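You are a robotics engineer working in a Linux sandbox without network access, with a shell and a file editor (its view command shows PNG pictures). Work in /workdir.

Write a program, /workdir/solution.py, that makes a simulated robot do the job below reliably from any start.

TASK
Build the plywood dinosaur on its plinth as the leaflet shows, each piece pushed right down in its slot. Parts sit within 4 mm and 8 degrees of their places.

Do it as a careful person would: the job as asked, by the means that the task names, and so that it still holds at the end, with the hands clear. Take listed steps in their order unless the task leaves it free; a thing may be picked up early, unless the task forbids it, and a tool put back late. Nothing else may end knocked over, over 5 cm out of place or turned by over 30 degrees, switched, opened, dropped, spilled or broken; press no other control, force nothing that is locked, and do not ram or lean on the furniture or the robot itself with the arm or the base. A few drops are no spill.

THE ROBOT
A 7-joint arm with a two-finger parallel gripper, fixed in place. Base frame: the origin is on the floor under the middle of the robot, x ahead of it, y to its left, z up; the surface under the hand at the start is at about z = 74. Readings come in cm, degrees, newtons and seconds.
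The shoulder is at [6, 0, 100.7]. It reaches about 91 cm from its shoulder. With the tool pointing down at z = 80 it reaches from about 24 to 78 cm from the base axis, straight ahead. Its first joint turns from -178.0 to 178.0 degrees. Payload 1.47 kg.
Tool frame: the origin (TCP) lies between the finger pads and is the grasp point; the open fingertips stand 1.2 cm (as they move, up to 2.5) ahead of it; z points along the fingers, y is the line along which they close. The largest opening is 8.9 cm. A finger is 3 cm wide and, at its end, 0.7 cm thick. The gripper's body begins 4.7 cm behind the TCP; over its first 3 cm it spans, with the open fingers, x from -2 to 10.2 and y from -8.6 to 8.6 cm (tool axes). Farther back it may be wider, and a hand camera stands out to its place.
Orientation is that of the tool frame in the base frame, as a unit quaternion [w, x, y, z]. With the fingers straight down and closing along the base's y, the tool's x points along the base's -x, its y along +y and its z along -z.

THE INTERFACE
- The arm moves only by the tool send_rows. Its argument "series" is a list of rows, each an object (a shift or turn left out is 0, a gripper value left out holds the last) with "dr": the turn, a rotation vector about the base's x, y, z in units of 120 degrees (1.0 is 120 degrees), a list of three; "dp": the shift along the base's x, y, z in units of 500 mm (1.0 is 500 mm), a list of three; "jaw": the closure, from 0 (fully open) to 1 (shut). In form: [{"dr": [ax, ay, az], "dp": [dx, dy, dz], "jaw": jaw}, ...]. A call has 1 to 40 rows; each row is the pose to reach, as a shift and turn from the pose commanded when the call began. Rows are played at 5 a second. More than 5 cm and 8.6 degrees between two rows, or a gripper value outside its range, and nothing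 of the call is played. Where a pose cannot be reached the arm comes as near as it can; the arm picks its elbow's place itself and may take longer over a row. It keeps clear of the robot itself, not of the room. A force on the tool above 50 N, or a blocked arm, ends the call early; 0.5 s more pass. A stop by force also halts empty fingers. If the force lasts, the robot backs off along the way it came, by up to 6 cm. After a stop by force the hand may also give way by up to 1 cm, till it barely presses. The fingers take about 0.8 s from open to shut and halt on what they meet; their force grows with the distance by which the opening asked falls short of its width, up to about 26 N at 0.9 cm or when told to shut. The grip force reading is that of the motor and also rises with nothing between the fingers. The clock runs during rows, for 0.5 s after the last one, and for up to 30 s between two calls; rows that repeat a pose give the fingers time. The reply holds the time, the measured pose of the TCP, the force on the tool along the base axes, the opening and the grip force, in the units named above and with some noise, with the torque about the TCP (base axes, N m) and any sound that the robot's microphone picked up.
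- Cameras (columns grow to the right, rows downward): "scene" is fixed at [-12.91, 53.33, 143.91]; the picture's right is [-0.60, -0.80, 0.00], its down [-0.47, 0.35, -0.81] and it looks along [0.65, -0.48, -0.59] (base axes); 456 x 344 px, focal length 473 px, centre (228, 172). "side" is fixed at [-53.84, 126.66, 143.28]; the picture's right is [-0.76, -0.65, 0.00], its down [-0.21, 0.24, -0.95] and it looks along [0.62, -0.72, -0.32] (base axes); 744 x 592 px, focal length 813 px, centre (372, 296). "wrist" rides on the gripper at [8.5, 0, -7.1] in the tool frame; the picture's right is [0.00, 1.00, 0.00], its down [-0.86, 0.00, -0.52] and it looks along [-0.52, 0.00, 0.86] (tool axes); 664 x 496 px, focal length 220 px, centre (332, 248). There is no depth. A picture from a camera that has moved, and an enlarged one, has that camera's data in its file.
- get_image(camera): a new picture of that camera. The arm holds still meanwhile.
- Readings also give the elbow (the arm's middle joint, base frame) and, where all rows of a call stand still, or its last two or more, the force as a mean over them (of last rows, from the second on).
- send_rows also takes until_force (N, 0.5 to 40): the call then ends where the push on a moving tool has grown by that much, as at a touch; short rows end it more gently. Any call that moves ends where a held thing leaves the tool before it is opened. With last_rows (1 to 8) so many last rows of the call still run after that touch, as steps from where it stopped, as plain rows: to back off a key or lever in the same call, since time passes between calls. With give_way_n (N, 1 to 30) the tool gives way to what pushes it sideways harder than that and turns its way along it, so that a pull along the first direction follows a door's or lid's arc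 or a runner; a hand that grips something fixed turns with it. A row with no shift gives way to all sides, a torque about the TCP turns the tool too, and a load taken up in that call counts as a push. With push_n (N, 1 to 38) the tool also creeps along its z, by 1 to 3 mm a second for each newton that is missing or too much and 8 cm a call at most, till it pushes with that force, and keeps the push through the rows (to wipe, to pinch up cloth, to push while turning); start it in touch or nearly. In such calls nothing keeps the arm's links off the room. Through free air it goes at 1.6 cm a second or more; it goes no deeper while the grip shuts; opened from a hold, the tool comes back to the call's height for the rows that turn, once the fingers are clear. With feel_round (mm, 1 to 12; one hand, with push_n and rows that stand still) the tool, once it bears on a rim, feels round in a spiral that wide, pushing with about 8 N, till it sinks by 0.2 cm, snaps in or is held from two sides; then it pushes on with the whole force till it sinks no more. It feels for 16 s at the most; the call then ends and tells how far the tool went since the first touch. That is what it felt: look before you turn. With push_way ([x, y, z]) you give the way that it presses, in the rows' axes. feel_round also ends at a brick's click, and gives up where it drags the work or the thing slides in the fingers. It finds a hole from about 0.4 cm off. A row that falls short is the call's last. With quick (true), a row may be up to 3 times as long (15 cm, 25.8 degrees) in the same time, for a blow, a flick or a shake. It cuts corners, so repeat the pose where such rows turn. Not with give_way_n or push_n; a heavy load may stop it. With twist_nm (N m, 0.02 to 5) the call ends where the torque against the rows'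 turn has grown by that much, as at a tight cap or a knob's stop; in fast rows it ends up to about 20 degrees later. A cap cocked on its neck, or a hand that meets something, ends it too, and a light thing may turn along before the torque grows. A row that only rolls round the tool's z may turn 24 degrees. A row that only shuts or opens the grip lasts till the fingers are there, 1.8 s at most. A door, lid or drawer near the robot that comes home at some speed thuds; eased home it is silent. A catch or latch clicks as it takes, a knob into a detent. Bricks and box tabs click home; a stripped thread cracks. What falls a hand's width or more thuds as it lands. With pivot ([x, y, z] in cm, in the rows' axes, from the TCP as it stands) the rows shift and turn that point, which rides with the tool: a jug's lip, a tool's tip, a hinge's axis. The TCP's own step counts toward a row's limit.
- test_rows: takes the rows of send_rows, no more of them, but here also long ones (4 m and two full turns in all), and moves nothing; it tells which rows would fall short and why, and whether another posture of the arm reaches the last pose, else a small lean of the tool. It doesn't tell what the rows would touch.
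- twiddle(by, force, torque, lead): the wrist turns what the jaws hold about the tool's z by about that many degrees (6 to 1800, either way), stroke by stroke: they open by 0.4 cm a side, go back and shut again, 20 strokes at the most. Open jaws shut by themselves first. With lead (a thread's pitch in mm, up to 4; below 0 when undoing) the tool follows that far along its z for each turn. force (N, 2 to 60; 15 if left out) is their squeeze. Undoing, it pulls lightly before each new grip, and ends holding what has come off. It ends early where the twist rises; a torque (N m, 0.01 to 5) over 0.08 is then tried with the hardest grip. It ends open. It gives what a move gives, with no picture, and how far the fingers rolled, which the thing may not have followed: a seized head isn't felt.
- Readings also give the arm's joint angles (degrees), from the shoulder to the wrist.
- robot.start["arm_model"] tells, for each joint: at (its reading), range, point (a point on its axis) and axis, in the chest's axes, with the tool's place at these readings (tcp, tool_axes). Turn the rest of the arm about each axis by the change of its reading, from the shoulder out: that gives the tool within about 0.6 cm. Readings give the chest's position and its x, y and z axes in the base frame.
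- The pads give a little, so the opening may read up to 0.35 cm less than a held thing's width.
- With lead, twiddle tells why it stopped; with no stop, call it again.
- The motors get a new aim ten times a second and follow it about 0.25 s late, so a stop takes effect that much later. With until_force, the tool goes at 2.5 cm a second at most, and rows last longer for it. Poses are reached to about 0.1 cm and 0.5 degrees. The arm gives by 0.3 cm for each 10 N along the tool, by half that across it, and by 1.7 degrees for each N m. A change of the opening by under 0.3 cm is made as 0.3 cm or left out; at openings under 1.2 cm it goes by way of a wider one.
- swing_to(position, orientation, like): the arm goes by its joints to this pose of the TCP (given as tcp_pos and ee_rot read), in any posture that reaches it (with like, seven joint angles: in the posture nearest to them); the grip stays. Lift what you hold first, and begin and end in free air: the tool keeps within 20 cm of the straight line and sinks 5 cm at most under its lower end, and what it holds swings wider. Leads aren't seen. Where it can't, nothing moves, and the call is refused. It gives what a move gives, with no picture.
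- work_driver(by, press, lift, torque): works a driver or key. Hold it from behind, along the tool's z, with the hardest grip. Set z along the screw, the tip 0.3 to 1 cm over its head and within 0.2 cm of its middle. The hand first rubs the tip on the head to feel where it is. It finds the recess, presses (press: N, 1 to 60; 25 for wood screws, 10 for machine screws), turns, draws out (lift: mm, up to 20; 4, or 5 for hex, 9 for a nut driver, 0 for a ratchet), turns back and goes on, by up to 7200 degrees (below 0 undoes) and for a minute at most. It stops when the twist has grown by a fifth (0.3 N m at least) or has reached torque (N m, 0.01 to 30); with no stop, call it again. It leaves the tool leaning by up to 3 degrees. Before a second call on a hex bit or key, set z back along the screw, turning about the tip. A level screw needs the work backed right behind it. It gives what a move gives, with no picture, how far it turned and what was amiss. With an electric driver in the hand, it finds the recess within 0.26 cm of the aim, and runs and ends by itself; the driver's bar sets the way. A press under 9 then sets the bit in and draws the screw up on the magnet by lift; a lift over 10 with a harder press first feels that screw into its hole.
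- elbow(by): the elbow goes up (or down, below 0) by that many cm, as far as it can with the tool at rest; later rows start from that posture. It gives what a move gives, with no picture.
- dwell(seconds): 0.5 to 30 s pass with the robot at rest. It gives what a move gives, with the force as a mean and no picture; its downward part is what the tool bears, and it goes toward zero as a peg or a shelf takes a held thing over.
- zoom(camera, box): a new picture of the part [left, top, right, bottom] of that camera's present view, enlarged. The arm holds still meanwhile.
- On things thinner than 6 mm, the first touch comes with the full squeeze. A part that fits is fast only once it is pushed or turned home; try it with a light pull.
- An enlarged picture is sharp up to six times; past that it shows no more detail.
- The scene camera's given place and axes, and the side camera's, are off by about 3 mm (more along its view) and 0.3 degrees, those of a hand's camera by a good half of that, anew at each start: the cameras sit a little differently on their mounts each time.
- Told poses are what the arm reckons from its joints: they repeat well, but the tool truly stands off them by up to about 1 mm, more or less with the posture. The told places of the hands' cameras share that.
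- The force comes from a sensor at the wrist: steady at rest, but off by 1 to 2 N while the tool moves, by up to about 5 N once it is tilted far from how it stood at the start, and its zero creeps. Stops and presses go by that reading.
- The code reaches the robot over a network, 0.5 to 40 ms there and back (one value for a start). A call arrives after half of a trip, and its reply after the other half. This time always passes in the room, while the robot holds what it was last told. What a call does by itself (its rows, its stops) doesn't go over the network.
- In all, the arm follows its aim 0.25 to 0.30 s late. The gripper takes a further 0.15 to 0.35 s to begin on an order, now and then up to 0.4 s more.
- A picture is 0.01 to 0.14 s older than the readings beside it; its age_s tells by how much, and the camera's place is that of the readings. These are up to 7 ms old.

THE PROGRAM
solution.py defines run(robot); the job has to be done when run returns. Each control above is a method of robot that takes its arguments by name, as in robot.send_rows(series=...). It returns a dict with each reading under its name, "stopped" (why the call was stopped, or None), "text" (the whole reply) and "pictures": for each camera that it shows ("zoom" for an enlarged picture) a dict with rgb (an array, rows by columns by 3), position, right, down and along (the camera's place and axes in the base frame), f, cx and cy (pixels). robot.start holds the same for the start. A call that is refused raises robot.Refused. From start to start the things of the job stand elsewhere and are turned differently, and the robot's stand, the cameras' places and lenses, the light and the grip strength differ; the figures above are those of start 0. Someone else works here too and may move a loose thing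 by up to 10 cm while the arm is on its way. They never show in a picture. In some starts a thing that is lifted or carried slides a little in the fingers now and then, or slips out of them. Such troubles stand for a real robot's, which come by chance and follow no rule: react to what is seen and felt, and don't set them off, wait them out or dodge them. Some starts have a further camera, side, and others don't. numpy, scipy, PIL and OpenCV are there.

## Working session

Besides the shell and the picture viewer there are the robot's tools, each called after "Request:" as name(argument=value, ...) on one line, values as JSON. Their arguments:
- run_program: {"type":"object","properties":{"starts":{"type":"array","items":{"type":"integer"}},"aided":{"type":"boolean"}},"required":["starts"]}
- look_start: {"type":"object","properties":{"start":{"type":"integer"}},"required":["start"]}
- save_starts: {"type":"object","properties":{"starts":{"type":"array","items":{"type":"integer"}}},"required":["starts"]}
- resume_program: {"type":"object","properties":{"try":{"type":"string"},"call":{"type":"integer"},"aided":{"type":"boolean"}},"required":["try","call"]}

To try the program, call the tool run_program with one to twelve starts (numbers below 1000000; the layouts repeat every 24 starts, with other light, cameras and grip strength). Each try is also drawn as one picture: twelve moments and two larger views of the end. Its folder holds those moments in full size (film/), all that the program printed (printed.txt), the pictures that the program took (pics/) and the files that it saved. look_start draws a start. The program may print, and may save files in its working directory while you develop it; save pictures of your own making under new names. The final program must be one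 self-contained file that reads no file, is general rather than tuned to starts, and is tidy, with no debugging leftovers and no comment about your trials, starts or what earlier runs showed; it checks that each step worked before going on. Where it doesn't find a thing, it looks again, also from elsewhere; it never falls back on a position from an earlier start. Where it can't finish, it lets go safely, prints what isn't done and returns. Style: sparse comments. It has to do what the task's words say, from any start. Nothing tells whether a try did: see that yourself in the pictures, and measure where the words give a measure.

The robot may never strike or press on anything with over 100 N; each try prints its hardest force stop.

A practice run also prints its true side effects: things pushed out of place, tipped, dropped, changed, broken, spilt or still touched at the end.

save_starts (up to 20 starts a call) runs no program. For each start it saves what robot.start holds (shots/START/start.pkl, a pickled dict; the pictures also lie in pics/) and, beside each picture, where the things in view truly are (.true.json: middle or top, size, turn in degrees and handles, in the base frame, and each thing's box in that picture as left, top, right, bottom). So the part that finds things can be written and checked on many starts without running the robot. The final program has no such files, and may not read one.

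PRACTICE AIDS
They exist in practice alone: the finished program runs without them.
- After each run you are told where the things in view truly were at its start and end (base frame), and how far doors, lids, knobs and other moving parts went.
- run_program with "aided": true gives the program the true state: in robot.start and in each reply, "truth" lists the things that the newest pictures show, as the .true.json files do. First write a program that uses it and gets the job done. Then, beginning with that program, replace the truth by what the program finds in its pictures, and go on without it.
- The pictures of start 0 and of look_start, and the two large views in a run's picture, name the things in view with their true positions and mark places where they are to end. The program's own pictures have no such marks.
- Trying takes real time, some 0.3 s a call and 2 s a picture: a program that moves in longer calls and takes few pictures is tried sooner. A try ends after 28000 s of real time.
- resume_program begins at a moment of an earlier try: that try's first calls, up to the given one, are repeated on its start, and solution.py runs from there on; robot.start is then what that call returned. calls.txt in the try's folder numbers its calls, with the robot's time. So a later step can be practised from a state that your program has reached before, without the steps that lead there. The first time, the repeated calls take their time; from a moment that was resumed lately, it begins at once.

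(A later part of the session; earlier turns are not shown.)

```bash
cd /workdir; python3 sd.py 045 | sed 's/ down-\?0.[01]//g' | cut -c1-1500; grep -c UNWOUND runs/045*/log.txt; grep -c "out of reach" runs/045*/texts.txt
```

```text
== 045_start168
  yellow plate: SLIP@198 FOUND(0.89 z1.7 s90 #44) SCOOP0@214 OK
  yellow plate: SLIP@246 FOUND(0.79 z0.4 s0 #52) DRAG@264 dragged8.0 FOUND(0.00 z2.0 s83 #53) FOUND(0.71 z0.4 s0 #55) DRAG@299 dragged8.0 FOUND(0.00 z1.9 s65 #56) FOUND(0.69 z0.4 s0 #58) DRAG@333 dragged8.0 FOUND(0.71 z0.4 s0 #59) CLASP(3.0)@351 FOUND(0.68 z0.4 s0 #61) DRAG@372 dragged8.1 FOUND(0.70 z0.5 s0 #62) CLASP(3.4)@391 SLIP@401 FOUND(0.69 z0.4 s0 #65) DRAG@418 dragged8.0 FOUND(0.77 z0.4 s0 #66) CLASP(2.9)@446 FOUND(0.74 z0.4 s0 #68) DRAG@467 dragged8.0 FOUND(0.78 z0.4 s0 #69) CLASP(3.4)@486 SLIP@496 FOUND(0.71 z0.4 s0 #72) CLASP(3.2)@513 FOUND(0.66 z0.5 s0 #74) DRAG@536 dragged8.0 FOUND(0.71 z0.4 s0 #75) CLASP(3.4)@555 STOP( after the stop); the commanded pose is now the measured one) FOUND(0.69 z0.4 s0 #77) CLASP(2.9)@578 FOUND(0.74 z0.4 s0 #79) DRAG@599 dragged8.1 FOUND(0.00 z2.7 s32 #80) FOUND(0.76 z0.3 s0 #82) DRAG@642 dragged8.1 FOUND(0.00 z1.7 s38 #83) FOUND(0.71 z0.4 s0 #85) DRAG@679 dragged8.0 FOUND(0.00 z1.8 s78 #86) FOUND(0.76 z0.3 s0 #88) DRAG@716 dragged8.0 FOUND(0.00 z2.3 s76 #89) FOUND(0.80 z0.4 s0 #91) CLASP(2.9)@753 FOUND(0.74 z0.4 s0 #93) DRAG@773 dragged8.0 FOUND(0.80 z0.4 s0 #94) DRAG@792 down-0.2 dragged8.0 FOUND(0.74 z0.3 s0 #95) CLASP(3.4)@819 hold(0.2,7 #97) SCOOP45@845 OK
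  orange plate: SLIP@895 FOUND(0.77 z2.1 s0 #111) CLASP(5.6)@911 SCOOP35@933 OK
  orange plate: SLIP@982 FOUND(0.84 z4.3 s74 #126) SCOOP0@998 OK
  tail spikes: SLIP@1065 FOUND(0.79 z3.3 s90 #142) SCOOP0@1081 OK
  tail spikes: SLIP@1114 FOUND(0.82 z0.3 s0 #150) CLASP(5.4)@1130 down-0.7 SCOOP35@1152 OK
== 045_start169
  yellow plate: SLIP@235 FOUND(0.67 z0.4 s0 #50) CLASP(4.5)@253 SCOOP35@275 OK
  yellow plate: SLIP@307 FOUND(0.68 z1.6 s90 #61) SCOOP0@323 TIP@333 FOUND(0.71 z2.1 s0 #63) CLASP(4.5)@349 SCOOP35@371 OK
  orange plate: SLIP@421 FOUND(0.76 z4.9 s90 #78) SCOOP25@437 OK
  orange plate: SLIP@487 FOUND(0.00 z0.3 s0 #90) FOUND(0.00 z0.5 s0 #92) FOUND(0.00 z0.5 s0 #94) FOUND(0.00 z4.6 s76 #96) FOUND(0.00 z2.7 s46 #98) FOUND(0.00 z0.4 s0 #100) FOUND(0.00 z0.4 s0 #102) GAVEUP the orange plate has fallen and was not found
  tail spikes: SLIP@667 FOUND(0.66 z2.0 s90 #117) SCOOP0@683 TIP@693 down0.3 FOUND(0.60 z2.2 s0 #119) CLASP(5.4)@716 SCOOP35@738 OK
== 045_start170
  wide leg: SLIP@45 FOUND(0.86 z4.8 s90 #9) PRESS@61 OK
  large rib: SLIP@185 FOUND(0.80 z1.9 s18 #35) CLASP(4.5)@201 SCOOP35@223 OK
  yellow plate: SLIP@291 FOUND(0.14 z11.4 s87 #54) FOUND(0.16 z11.5 s87 #56) FOUND(0.17 z12.6 s89 #58) FOUND(0.15 z12.0 s84 #60) FOUND(0.00 z10.2 s76 #62) FOUND(0.00 z12.6 s83 #64) FOUND(0.23 z12.5 s89 #66) GAVEUP the yellow plate has fallen and was not found
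  yellow plate: SLIP@440 FOUND(0.19 z11.5 s88 #74) FOUND(0.17 z11.9 s87 #76) FOUND(0.14 z12.0 s85 #78) FOUND(0.00 z11.2 s89 #80) FOUND(0.13 z12.3 s87 #82) FOUND(0.14 z11.9 s89 #84) FOUND(0.15 z11.5 s87 #86) GAVEUP the yellow plate has fallen and was not found
  orange plate: SLIP@579 FOUND(0.73 z1.1 s30 #93) DRAG@595 down-0.5 dragged8.0 FOUND(0.65 z1.2 s27 #94) DRAG@613 down-0.4 dragged8.0 FOUND(0.95 z0.2 s0 #95) DRAG@634 dragged8.0 FOUND(0.88 z0.2 s0 #96) DRAG@656 dragged4.5 FOUND(0.95 z0.2 s0 #97) DRAG@677 dragged8.0 FOUND(0.92 z0.2 s0 #98) CLASP(4.1)@698 SCOOP52@720 OK
  orange plate: SLIP@751 FOUND(0.97 z0.2 s0 #109) CLASP(4.1)@767 SCOOP35@789 OK
  orange plate: SLIP@849 FOUND(0.89 z17.3 s88 #124) PRESS@865 OK
== 045_start171
  yellow plate: SLIP@222 FOUND(0.73 z0.3 s0 #48) CLASP(3.4)@238 FOUND(0.68 z0.3 s0 #50) CLASP(3.1)@258 spot(0.1,0,0.48 #51) FOUND(0.75 z0.3 s0 #52) CLASP(3.6)@278 hold(0.3,6 #54) SCOOP35@303 OK
  yellow plate: SLIP@343 FOUND(0.66 z2.1 s0 #64) CLASP(3.4)@359 SCOOP35@381 OK
  orange plate: SLIP@437 FOUND(0.00 z0.4 s0 #81) FOUND(0.00 z4.7 s65 #83) FOUND(0.00 z0.6 s0 #85) FOUND(0.64 z3.9 s90 #87) OK
  orange plate: FOUND(0.78 z3.8 s90 #98) FOUND(0.79 z3.8 s90 #99)
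  orange plate: FOUND(0.79 z3.8 s90 #105) FOUND(0.77 z3.8 s90 #106)
  orange plate: FOUND(0.77 z3.9 s90 #112) FOUND(0.71 z3.9 s90 #113) GAVEUP the fallen orange plate cannot be reached where it lies
  tail spikes: SLIP@664 FOUND(0.54 z1.2 s31 #121) DRAG@680 down-0.8 dragged8.0 FOUND(0.64 z1.1 s27 #122) DRAG@701 down-0.3 dragged8.0 FOUND(0.64 z1.0 s27 #123) DRAG@722 dragged7.9 FOUND(0.66 z1.1 s27 #124) DRAG@752 down-0.3 dragged8.0 FOUND(0.62 z1.1 s27 #125) DRAG@776 dragged8.0 FOUND(0.64 z1.1 s27 #126) DRAG@797 dragged8.1 FOUND(0.64 z1.1 s26 #127) DRAG@818 down-0.3 dragged7.9 FOUND(0.62 z1.0 s26 #128) DRAG@844 dragged8.0 FOUND(0.62 z1.1 s26 #129) DRAG@865 down-0.2 dragged4.1 FOUND(0.52 z1.0 s27 #130) DRAG@883 dragged8.0 FOUND(0.61 z1.0 s26 #131) DRAG@904 dragged8.1 FOUND(0.65 z1.1 s26 #132) DRAG@925 down-0.2 dragged7.9 FOUND(0.64 z1.0 s26 #133) DRAG@946 dragged4.0 FOUND(0.60 z1.1 s26 #134) DRAG@967 dragged7.9 FOUND(0.62 z1.1 s26 #135) DRAG@988 dragged4.1 FOUND(0.58 z1.1 s26 #136) DRAG@1006 down-0.2 dragged8.0 FOUND(0.61 z1.1 s26 #137) DRAG@1024 down-0.3 dragged4.0 FOUND(0.60 z1.1 s26 #138) DRAG@1042 down-0.3 dragged4.0 FOUND(0.52 z1.1 s26 #139) DRAG@1060 dragged8.1 FOUND(0.58 z1.1 s26 #140) DRAG@1086 down-0.2 dragged4.0 FOUND(0.56 z1.1 s26 #141) DRAG@1104 down-0.2 dragged4.0 FOUND(0.52 z1.1 s26 #142) DRAG@1125 dragged4.0 FOUND(0.60 z1.1 s26 #143) DRAG@1146 dragged4.0 FOUND(0.60 z1.1 s26 #144) DRAG@1164 down-0.2 dragged4.0 FOUND(0.59 z1.0 s24 #145) DRAG@1185 down-0.2 dragged2.0 FOUND(0.59 z1.7 s26 #146) DRAG@1203 dragged4.0 FOUND(0.55 z1.3 s34 #147) DRAG@1221 down-0.8 dragged7.9 FOUND(0.56 z1.3 s34 #148) DRAG@1242 down-0.4 dragged8.0 FOUND(0.65 z1.3 s34 #149) DRAG@1263 down
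== 045_start177
  yellow plate: SLIP@190 FOUND(0.83 z0.3 s0 #42) CLASP(3.6)@206 spot(0.0,0,0.40 #43) hold(0.4,16 #44) down0.2 SCOOP35@232 OK
  yellow plate: SLIP@266 FOUND(0.68 z0.3 s0 #54) DRAG@282 down-0.2 dragged2.0 FOUND(0.77 z0.3 s0 #55) DRAG@300 down-0.2 dragged2.0 FOUND(0.71 z0.4 s0 #56) DRAG@318 dragged1.9 FOUND(0.78 z0.3 s0 #57) CLASP(3.0)@336 SLIP@346 FOUND(0.76 z0.3 s0 #60) CLASP(4.5)@362 SCOOP52@384 OK
  orange plate: SLIP@434 FOUND(0.84 z1.2 s27 #75) CLASP(2.5)@450 FOUND(0.63 z1.2 s24 #77) DRAG@471 dragged8.0 FOUND(0.64 z1.0 s23 #78) DRAG@490 dragged8.1 FOUND(0.80 z0.3 s0 #79) DRAG@511 down-0.2 dragged8.0 FOUND(0.80 z0.3 s0 #80) DRAG@532 dragged8.1 FOUND(0.61 z0.3 s0 #81) CLASP(4.1)@550 SCOOP35@572 OK
  orange plate: SLIP@622 FOUND(0.75 z2.8 s89 #96) SCOOP0@638 OK
  tail spikes: SLIP@708 FOUND(0.79 z3.8 s90 #112) SCOOP0@724 OK
  tail spikes: SLIP@762 FOUND(0.80 z0.3 s0 #120) CLASP(7.4)@778 FOUND(0.83 z0.3 s0 #122) DRAG@795 dragged4.0 FOUND(0.83 z0.4 s0 #123) DRAG@813 dragged4.0 FOUND(0.68 z0.4 s0 #124) DRAG@831 dragged4.0 FOUND(0.86 z0.3 s0 #125) DRAG@849 dragged4.0 FOUND(0.69 z0.4 s0 #126) CLASP(1.1)@867 spot(0.1,0,0.48 #127) hold(0.1,9 #128) SCOOP35@892 RELOCATED@912 OK
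== 045_start194
  wide leg: SLIP@20 FOUND(0.76 z4.8 s90 #5) PRESS@36 OK
  narrow leg: SLIP@64 FOUND(0.75 z4.9 s90 #10) PRESS@80 OK
  fern: SLIP@108 FOUND(0.87 z2.1 s0 #15) CLASP(6.6)@124 SCOOP45@146 OK
  backbone: SLIP@190 FOUND(0.69 z10.3 s90 #26) PRESS@206 OK
  head: SLIP@234 FOUND(0.82 z2.6 s77 #31) DRAG@250 dragged8.0 FOUND(0.73 z2.6 s77 #32) DRAG@264 down-0.2 dragged7.9 FOUND(0.72 z2.6 s76 #33) DRAG@282 down0.3 dragged8.0 FOUND(0.68 z2.6 s74 #34) DRAG@300 FOUND(0.70 z2.6 s75 #35) DRAG@312 dragged8.0 FOUND(0.72 z2.6 s74 #36) DRAG@326 down0.3 dragged8.0 FOUND(0.73 z2.6 s73 #37) SCOOP0@344 WAYOUT@354 TIP@355 FOUND(0.79 z1.3 s90 #39) SCOOP0@371 TIP@381 FOUND(0.86 z0.9 s0 #41) BRING@397 CLASP(6.7)@397 SCOOP0@417 OK
runs/045_start168/log.txt:34
runs/045_start169/log.txt:7
runs/045_start170/log.txt:18
runs/045_start171/log.txt:69
runs/045_start177/log.txt:8
runs/045_start194/log.txt:6
runs/045_start168/texts.txt:2
runs/045_start169/texts.txt:0
runs/045_start170/texts.txt:0
runs/045_start171/texts.txt:0
runs/045_start177/texts.txt:0
runs/045_start194/texts.txt:0
```

```bash
cd /workdir && ls && wc -l src/*.py && cat build.sh
```

```text
__pycache__
build.sh
debugger.py
dev.py
devlib.py
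devmain.py
dropper.py
dumper.py
e1.py
e2.py
ed.py
fall.py
fallback_030.py
fitshape.py
lg.sh
main.py
main_data.py
main_drop.py
main_exp.py
main_res.py
main_scoop.py
mont.py
om.py
ov.py
ovs.py
pics
rect.py
rect2.py
res.sh
runs
sc.py
sd.py
shapes0.py
shots
sm.py
solution.py
src
src_old_011
src_old_022
src_old_027
src_old_031
src_old_033
src_old_036
src_old_043
start0
t1.py
t10.py
t11.py
t12.py
t13.py
t14.py
t15.py
t16.py
t17.py
t18.py
t19.py
t2.py
t20.py
t21.py
t22.py
t23.py
t24.py
t25.py
t26.py
t27.py
t28.py
t29.py
t3.py
t30.py
t31.py
t32.py
t33.py
t34.py
t35.py
t4.py
t5.py
t6.py
t7.py
t8.py
t9.py
tj.py
tr.py
v
x.py
    81 src/a_head.py
   125 src/b_shape.py
   111 src/c_kit.py
   183 src/d_vision.py
    98 src/e_find.py
   115 src/ea_hunt.py
   219 src/f_arm.py
    46 src/g_eyes.py
   188 src/h_grasp.py
    62 src/i_job.py
   259 src/j_scene.py
   117 src/k_plan.py
   232 src/ka_rescue.py
   495 src/l_job.py
  2331 total
#!/bin/sh
# ./build.sh dev|final
cd /workdir
if [ "$1" = final ]; then cat src/*.py | grep -v '^ *debug(' > solution.py; else cat src/*.py debugger.py $2 > solution.py; fi
python3 -m py_compile solution.py
```

```bash
cd /workdir && cat src/ea_hunt.py src/j_scene.py
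```

```text
# ---------------------------------------------------------------- finding a piece that lies anyhow

class Evidence:
    """What a picture says for a thing of some colour being at a point, given the things that are known."""

    def __init__(self, view, colour, bodies, centre):
        self.view = view
        known = likeness(view, 'table')
        for other in {b.shape.colour for b in bodies}:
            mask = covered(view, [b for b in bodies if b.shape.colour == other])
            known = np.maximum(known, likeness(view, other) * cv2.dilate(mask, np.ones((5, 5), np.uint8)))
        odds = 1.6 * (np.sqrt(1 / np.clip(known, 0.25, 1) - 1) - np.sqrt(1 / np.clip(likeness(view, colour), 0.15, 1) - 1))
        self.odds = np.float32(odds * (1 - covered(view, [])))
        self.cell = int(np.ceil(0.3 * view.scale(centre)))
        pixels, depth = view.project(np.vstack([apply(b.world, b.shape.face_points(0.17)[:, :3]) for b in bodies]))
        seen = view.inside(pixels, 0)
        self.depth = np.full(view.size // self.cell + 1, np.inf)
        np.minimum.at(self.depth, tuple((pixels[seen] // self.cell).astype(int).T), depth[seen])

    def at(self, points):
        pixels, depth = self.view.project(points)
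        seen = self.view.inside(pixels, 0)
        x, y = np.moveaxis(np.where(seen[..., None], pixels + 0.5, 0).astype(int), -1, 0)
        return self.odds[y, x] * (seen & (depth < self.depth[x // self.cell, y // self.cell] + 0.9))


class Hunt:
    """A search for a loose piece round a place. Poses are those of the piece's middle."""

    def __init__(self, views, shape, others, place, floor):
        self.views, self.shape, self.others, self.centre = views, shape, others, np.r_[place[:2], floor]
        self.evidence = [Evidence(v, shape.colour, others, self.centre) for v in views]
        self.size = np.linalg.norm(shape.high - shape.low)
        self.rng = np.random.default_rng(0)
        self.points = self.rng.permutation(shape.face_points())[:220] - np.r_[shape.middle, 0, 0, 0]

    def support(self, poses, count=None):
        p, R, places = self.points[:count], poses[:, :3, :3], poses[:, :3, 3]
        points = p[:, :3] @ R.transpose(0, 2, 1) + places[:, None]
        votes = []
        for e in self.evidence:
            toward = unit(np.einsum('nij,ni->nj', R, e.view.world[:3, 3] - places))
            votes.append(np.mean(np.maximum(toward @ p[:, 3:].T, 0) * e.at(points), 1))
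        sunk = np.maximum(self.centre[2] - points[..., 2], 0).mean(1)
        # The worst picture counts little: something unknown may stand in its way.
        return (np.sum(votes, 0) - 0.75 * np.min(votes, 0) - 6 * sunk) / (len(votes) - 0.75)

    def peaks(self, span):
        """Places where at least two pictures show the piece's colour."""
        cell = 0.8 if span > 15 else 0.5
        flat = np.arange(-span, span, cell)
        grid = self.centre + np.stack(np.meshgrid(flat, flat, np.arange(0.4, 19, cell), indexing='ij'), -1)
        votes = np.sort([e.at(grid) for e in self.evidence], 0)
        votes = np.maximum(votes[:-1].sum(0) + np.minimum(votes[-1], 0.5) - 0.5, 0)
        votes = ndimage.gaussian_filter(votes, np.array([1, 1, 0.5]) * min(self.size / 4, 5) / cell, mode='nearest')
        for _ in range(3):
            peak = grid[np.unravel_index(np.argmax(votes), votes.shape)]
            votes[np.linalg.norm(grid - peak, axis=-1) < 0.6 * self.size] = 0
            yield peak

    def scatter(self, place, n=3000):
        """Poses round a place: lying, leaning and upright."""
        angles = self.rng.uniform([0, -90, 0], [360, 90, 360], (n, 3))
        angles[:n // 3, 1] = self.rng.choice([-90, 90], n // 3)
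        angles[-n // 5:, 1:] = 0
        poses = np.tile(np.eye(4), (n, 1, 1))
        poses[:, :3, :3] = Rotation.from_euler('ZXY', angles, degrees=True).as_matrix()
        poses[:, :3, 3] = place + self.rng.normal(0, self.size / 16, (n, 3))
        return poses

    def climb(self, poses, keeps, reaches, count=None):
        """Moves each pose uphill by random steps, and drops the worst as it goes."""
        scores = self.support(poses, count)
        levers = (self.shape.high - self.shape.low)[[2, 0, 0]] / 3.5
        for keep, reach in zip(keeps, reaches * min(self.size, 20)):
            poses = np.repeat(poses[np.argsort(-scores)[:keep]], 8, 0)
            step = self.rng.normal(0, reach, (len(poses), 6)) * (self.rng.random((len(poses), 6)) < 0.6)
            step[::8] = 0
            poses[:, :3, :3] = poses[:, :3, :3] @ Rotation.from_rotvec(step[:, 3:] / levers).as_matrix()
            poses[:, :3, 3] += step[:, :3]
            scores = self.support(poses, count).reshape(-1, 8)
            poses, scores = poses[np.argmax(scores, 1) + np.arange(0, len(poses), 8)], scores.max(1)
        return poses[np.argsort(-scores)]

    def polish(self, T):
        """Fits a pose to the edges: its merit, its share of matching edges, and the pose."""
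        node = Body('middle', local=T)
        piece = Body('loose', self.shape, node, at(*-self.shape.middle))
        refine(self.views, [piece], self.others + [piece], {node: (0.5, 0.5, 0.5, 8, 8, 8)}, (8, 5, 3, 2))
        support = self.support(node.local[None])[0]
        share = match(self.views, [piece], self.others + [piece]) * (support > 0.07)
        return share + np.clip(support, -1, 0.6), share, node.local

    def best(self, span, guesses=()):
        """The best pose of the piece within span of the place, after its share of matching edges."""
        poses = np.vstack([self.climb(self.scatter(p), np.geomspace(120, 16, 14).astype(int),
                                      np.geomspace(0.12, 0.04, 14), 90) for p in self.peaks(span)])
        flips = [pose(turn=t) for t in 180 * np.eye(3)]
        poses = np.vstack([poses] + [poses[np.argsort(-self.support(poses))[:4]] @ F for F in flips])
        poses = self.climb(poses, [60] * 8 + [30] * 12, np.geomspace(0.07, 0.012, 20))
        distinct = []
        for T in poses:
            twins = [T] + [T @ flips[2]] * self.shape.symmetric
            if all(np.linalg.norm(offset(U, V) * [8, 8, 8, 1, 1, 1]) > 22 for U in distinct for V in twins):
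                distinct.append(T)
        fits = [self.polish(T) for T in distinct[:8] + [T @ at(*self.shape.middle) for T in guesses]]
        if max(f[1] for f in fits) < 0.6:
            # Colour tells the piece's plane better than how it is turned within it.
            for F, turn in itertools.product([np.eye(4), flips[2]][:2 - self.shape.symmetric], range(0, 360, 20)):
                T = distinct[0] @ F @ pose(turn=(0, turn, 0))
                fits.append(self.polish(self.climb(T[None], [1] * 8, np.geomspace(0.04, 0.015, 8))[0]))
        _, share, T = max(fits, key=lambda f: f[0])
        return share, T @ at(*-self.shape.middle)


# ---------------------------------------------------------------- what is where

TABLE_BELOW_SHOULDER = 26.7

# Spreads of a pose: x, y, z, and the turns about them.
ON_TABLE = (0.4, 0.4, 0.08, 0.08, 0.08, 1.5)
IN_SLOT = (0.08, 0.04, 0.04, 0.8, 0.5, 0.5)
IN_HAND = (0.3, 0.05, 0.3, 0.3, 3.0, 0.3)
WOBBLE = (0.06, 0.06, 0.06, 0.04, 0.04, 0.04)


class Scene:
    """The model of the kit, kept up with the cameras."""

    def __init__(self, robot):
        self.arm = Arm(robot)
        self.eyes = Eyes(robot, self.arm)
        self.table = Body('table', local=at(z=self.arm.shoulder[2] - TABLE_BELOW_SHOULDER))
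        self.hold = Body('hold', parent=self.arm.hand)
        self.bodies = []
        self.seats = []
        self.origins = {}
        self.rng = np.random.default_rng(0)

    @property
    def floor(self):
        return self.table.local[2, 3]

    def within(self, points, margin, also=()):
        """Which points lie in the convex patch that the kit's bases span, with some further corners."""
        corners = [apply(b.world, b.shape.corners)[:, :2] for b in self.bases()]
        sides = ConvexHull(np.vstack(corners + list(also))).equations
        return np.all(points[:, :2] @ sides[:, :2].T + sides[:, 2] < margin, 1)

    def bases(self):
        return [b for b in self.bodies if b.shape.colour in ('blue', 'rack')]

    def family(self, root):
        return [b for b in self.bodies if root in b.chain()]

    def root(self, body):
        return body.chain()[-2]

    def group(self, name):
        root = Body(name, SHAPES[name], self.table)
        return [root] + [Body(kind, SHAPES[kind], root, at(x, y, z)) for kind, x, y, z in STOCK.get(name, [])]

    def level(self, root):
        """The root's pose, set flat on the table."""
        return at(*root.local[:2, 3], 0, heading(root.local[:3, 0]))

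    def around(self, body, margin):
        corners = apply(body.world, body.shape.corners)
        return np.vstack([corners + d for d in margin * np.vstack([np.eye(3), -np.eye(3)])])

    def locate(self, views, group, centre, span, facing=None, least=0.3):
        """Looks for a group all over the pictures and leaves it where it fits best."""
        root = group[0]
        others = [b for b in self.bodies if b not in group]
        size = np.ptp(root.shape.corners[:, :2], axis=0)
        small = size.max() < 12
        before, root.local = root.local, np.eye(4)
        found = []
        for T in sightings(views, root, group, others, centre, span, 0.6 if small else 1.0, facing):
            root.put(self.table, T)
            spans = (1.2, 1.2, 0, 0, 0, 15) if small else (*np.maximum(size / 10, 1.8), 0, 0, 0, 5)
            if facing is not None:
                search(views, group, others + group, root, (4, 6, 0, 0, 0, 12), 3.0)
            search(views, group, others + group, root, spans)
            refine(views, group, others + group, {root: (1, 1, 0, 0, 0, 4)}, (6, 3))
            fits = match(views, group, others + group), colour_match(views, group, others + group)
            debug('  candidate', root.name, root.world[:2, 3], heading(root.world[:3, 0]), np.array(fits))
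            found.append((fits[0] + fits[1], fits, root.local))
        _, fits, T = max(found, key=lambda f: f[0], default=(0, (0, 0), None))
        good = min(fits) > least and sum(fits) > 0.85
        root.local = T if good else before
        if good:
            self.origins[root] = root.middle
        return good

    def lookout(self, bearing, roll, radius=48, lean=0, frame=None):
        height = max(self.floor + 29, self.cruise())
        width = None if self.family(self.hold) else 2.6
        self.arm.travel(self.arm.from_polar([radius, bearing, height, roll, 0, -lean, 0]), height, width)
        return self.eyes.picture('wrist') if frame is None else self.eyes.zoom('wrist', frame)

    def cruise(self, goal=None):
        """The height above which the hand and its load, turned as now or as at the goal, are clear of everything."""
        tops = [apply(b.world, b.shape.corners)[:, 2].max() for b in self.bodies
                if self.hold not in b.chain() and b.name != 'leaflet']
        hand = self.arm.pose
        points = [[[10, 0, -4], [0, 7, -4], [0, -7, -4], [0, 0, 4]]]
        points += [apply(inv(hand) @ b.world, b.shape.corners) for b in self.family(self.hold)]
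        hang = max(-np.min(np.vstack(points) @ T[2, :3]) for T in (hand, hand if goal is None else goal))
        return max(tops, default=self.floor) + 3 + max(hang, 4)

    def survey(self):
        """Finds the kit; if a part of it isn't seen, all is looked at again from other sides."""
        arm, eyes = self.arm, self.eyes
        views = [eyes.view(camera, picture) for camera, picture in eyes.first.items()]
        ahead = np.array([apply(at(*arm.shoulder[:2], self.floor, a), [r, 0, 0])
                          for r in range(30, 72, 2) for a in range(-30, 91, 2)])
        for view in views:
            view.mount.white = table_tint([view], ahead)
        centre = arm.shoulder + [25, 15, 0]
        plinth = self.group('plinth')
        bearing = heading(plinth[0].middle - arm.shoulder) if self.locate(views, plinth, centre, 70) else 30
        for roll, radius in ((90, 48), (45, 54), (130, 42)):
            views += [self.lookout(bearing + 32, roll, radius), self.lookout(bearing, 0, radius, 2700 / roll + 15),
                      self.lookout(bearing - 32, -roll, radius)]
            self.bodies, missing = [], []
            for name in ('plinth', 'rib rack', 'plate rack', 'backbone rack', 'head'):
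                group = self.group(name)
                if self.locate(views, group, centre, 75):
                    self.bodies += group
                    self.calibrate(views)
                else:
                    missing.append(name)
            debug('match', missing, [round(match([v], self.bodies, self.bodies), 2) for v in views], show=(views, self.bodies))
            if not missing:
                self.seats = seating(self.bodies[0])
                leaflet = self.group('leaflet')
                if self.locate(views, leaflet, self.bodies[0].middle, 45, bearing, 0.6):
                    self.bodies += leaflet
                debug('leaflet', len(self.bodies), show=(views, self.bodies))
                return
            if 'plinth' not in missing:
                bearing = heading(self.bodies[0].middle - arm.shoulder)
            views = [eyes.picture(camera) for camera in eyes.fixed]
        raise Trouble('the %s was not found' % missing[0])

    def calibrate(self, views):
        """Fits the cameras' mounts and the table's height to the things found so far."""
        free = {v.slack: WOBBLE for v in views if v.mount.name == 'wrist'}
        free.update({m: (0.2,) * 6 if name == 'wrist' else (0.4,) * 3 + (0.3,) * 3
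                     for name, m in self.eyes.mounts.items()})
        free[self.table] = (0, 0, 0.5, 0, 0, 0)
        prior = {node: node.rest for node in free}
        free.update({b: (1, 1, 0, 0, 0, 3) for b in self.bodies if b.parent is self.table})
        refine(views, self.bodies, self.bodies, free, (8, 5, 3, 2, 2), prior)
        debug('calibrated table %.2f' % self.floor, list(self.eyes.mounts))

    def shows(self, views, piece):
        """Whether the better pictures show a piece as it is modelled."""
        scores = [match([v], [piece], self.bodies) + colour_match([v], [piece], self.bodies) for v in views]
        return np.mean(sorted(scores)[-1 - len(views) // 4:]) > 1.0

    def fit_either(self, views, node, spreads, *searches):
        """Fits node from where it is, then after ever wider searches, which have to match clearly better.
        A search is six spans and a first turn within the piece's plane."""
        group, start, fits = self.family(node), node.local, []
        for *spans, turn in ((0,) * 7, *searches):
            blur = 2.5 if len(fits) < 2 else 4.0
            node.local = start @ pose(turn=(0, turn, 0))
            search(views, group, self.bodies, node, spans, blur)
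            refine(views, group, self.bodies, {node: np.maximum(spreads, np.array(spans) / 4)}, (3 * blur, 4, 2))
            fits.append((match(views, group, self.bodies) - min(0.05 * len(fits), 0.1), node.local))
            if max(f[0] for f in fits) > (0.75 if len(fits) < 3 else 0.6):
                break
        debug('  either', [round(f[0], 2) for f in fits])
        node.local = max(fits, key=lambda f: f[0])[1]

    def fit_hold(self, views):
        """Fits the held piece, which may have slid and turned between the pads or be wedged askew."""
        self.fit_either(views, self.hold, IN_HAND, (0.5, 0, 0.5, 0, 5, 0, 0),
                        *[(1.5, 0, 3.2, 0, 14, 0, turn) for turn in (0, 25, -25)],
                        *[(0.7, 0, 0.7, 12, 8, 9, turn) for turn in (0, 15, -15)])

    def fit(self, views, root):
        """Fits a group, its pieces one by one, and what the hand holds."""
        group, held = self.family(root), self.family(self.hold)
        debug(dump=(self, views, root))
        free = {**{b: IN_SLOT for b in group}, root: ON_TABLE}
        free.update({v.slack: WOBBLE for v in views if v.mount.name != 'wrist'})
        prior = {**{b: b.rest for b in group}, root: self.level(root)}
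        if held:
            free[self.hold] = IN_HAND
            self.fit_hold(views)
        search(views, group, self.bodies, root, (0.3, 0.3, 0, 0, 0, 1), 2.5)
        refine(views, group + held, self.bodies, free, (8, 4, 2), prior)

    def relocate(self, root):
        """Looks from above for a group that is no longer where it was."""
        arm = self.arm
        group = self.family(root)
        radius, bearing = arm.polar(at(*root.middle) @ DOWN)[:2]
        views = []
        for roll in (60, -60, 0):
            views.append(self.lookout(bearing + roll / 8, roll, np.clip(radius, 40, 55)))
            views += [self.eyes.picture(camera) for camera in self.eyes.fixed[:1] if roll == 60]
            if self.locate(views, group, root.middle, 16 if roll else 40):
                debug('RELOCATED', root.name, show=(views, self.bodies))
                return
        if root in self.bases():
            raise Trouble('the %s was not found again' % root.name)
        self.find(root, root.middle)

    def set_loose(self, piece, T):
        """Enters a piece that lies or stands anyhow; one that is nearly flat on a level is laid quite flat."""
        T = T @ at(*piece.shape.middle)
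        flat = pose(turn=np.degrees(np.cross(T[:3, 1] * np.sign(T[2, 1]), UP)))[:3, :3] @ T[:3, :3]
        for level in (0, 1.8, 2.0):
            z = self.floor + level + piece.shape.thick / 2
            if abs(T[2, 1]) > 0.9975 and abs(T[2, 3] - z) < 0.1 + 0.15 * (level == 0):
                T[:3, :3], T[2, 3] = flat, z
        piece.parent = Body('loose', None, self.table, inv(self.table.world) @ T)
        piece.local = piece.rest = at(*-piece.shape.middle)

    def look_round(self, place, turn, frame=None):
        """Pictures of a place from three sides and from the fixed cameras."""
        arm, eyes = self.arm, self.eyes
        radius, bearing = arm.polar(at(*place) @ DOWN)[:2]
        bearings = [heading(b.middle - arm.shoulder) for b in self.bases()]
        views = []
        for side in (1, 0, -1) if arm.polar(arm.pose)[3] > 0 else (-1, 0, 1):
            toward = np.clip(bearing + 8 * side, min(bearings) - 3, max(bearings) + 3)
            views.append(self.lookout(toward, 80 * side + turn, np.clip(radius - 6 * abs(side), 34, 58), frame=frame))
            if len(views) == 1:
                views += [eyes.picture(c) if frame is None else eyes.zoom(c, frame) for c in eyes.fixed]
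        return views

    def find(self, piece, place, close=False):
        """Looks for a piece that has got away: near a place from changing sides, then round each base."""
        guesses = [piece.world]
        self.bodies.remove(piece)
        piece.parent = self.table
        for seat in self.seats:
            seat.piece = None if seat.piece is piece else seat.piece
        size = np.linalg.norm(piece.shape.high - piece.shape.low)
        middles = sorted((b.middle for b in self.bases()), key=lambda m: np.linalg.norm(m - place))
        rounds = [(place, 0, 0)] * close + [(place, 26, 0), (place, 26, 35)]
        for near, span, turn in rounds + [(m, 30, -35) for m in middles] + [(place, 50, 0)]:
            if span:
                views = self.look_round(near, turn)
                debug(dump=(self, views, piece, near))
                share, T = Hunt(views, piece.shape, self.bodies, near, self.floor).best(span)
                debug('  hunted %.2f' % share, apply(T, piece.shape.middle), T[:3, 1], show=(views, self.bodies + [Body('', piece.shape, None, T)]))
                near, guesses = apply(T, piece.shape.middle), [T]
            views = self.look_round(near, turn, near + (size / 2 + 4) * np.vstack([np.eye(3), -np.eye(3)]))
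            debug(dump=(self, views, piece, near))
            share, T = Hunt(views, piece.shape, self.bodies, near, self.floor).best(size / 4 + 4, guesses)
            debug('  FOUND %.2f' % share, apply(T, piece.shape.middle), T[:3, 1], show=(views, self.bodies + [Body('', piece.shape, None, T)]))
            if share > 0.47:
                self.set_loose(piece, T)
                self.bodies.append(piece)
                return
        raise Trouble('the %s has fallen and was not found' % piece.name)

    def spot(self, piece):
        """Fits a loose piece from close by; tells whether it is still there."""
        views = self.eyes.close_up(self.around(piece, 2), piece, self.bodies)
        flat = abs(piece.world[2, 1]) > 0.9999
        spreads = (0.3, 0.04, 0.3, 0.2, 3, 0.2) if flat else (0.2, 0.2, 0.2, 1.5, 1.5, 1.5)
        before = piece.parent.local
        self.fit_either(views, piece.parent, spreads, (0.3, 0.2 * (not flat), 0.3, 0, 4, 0, 0), (1.2, 0, 1.2, 0, 15, 0, 0))
        debug('  spot', offset(before, piece.parent.local), scores(self, views, piece, piece), show=(views, self.bodies))
        return match(views, [piece], self.bodies) > 0.4
```

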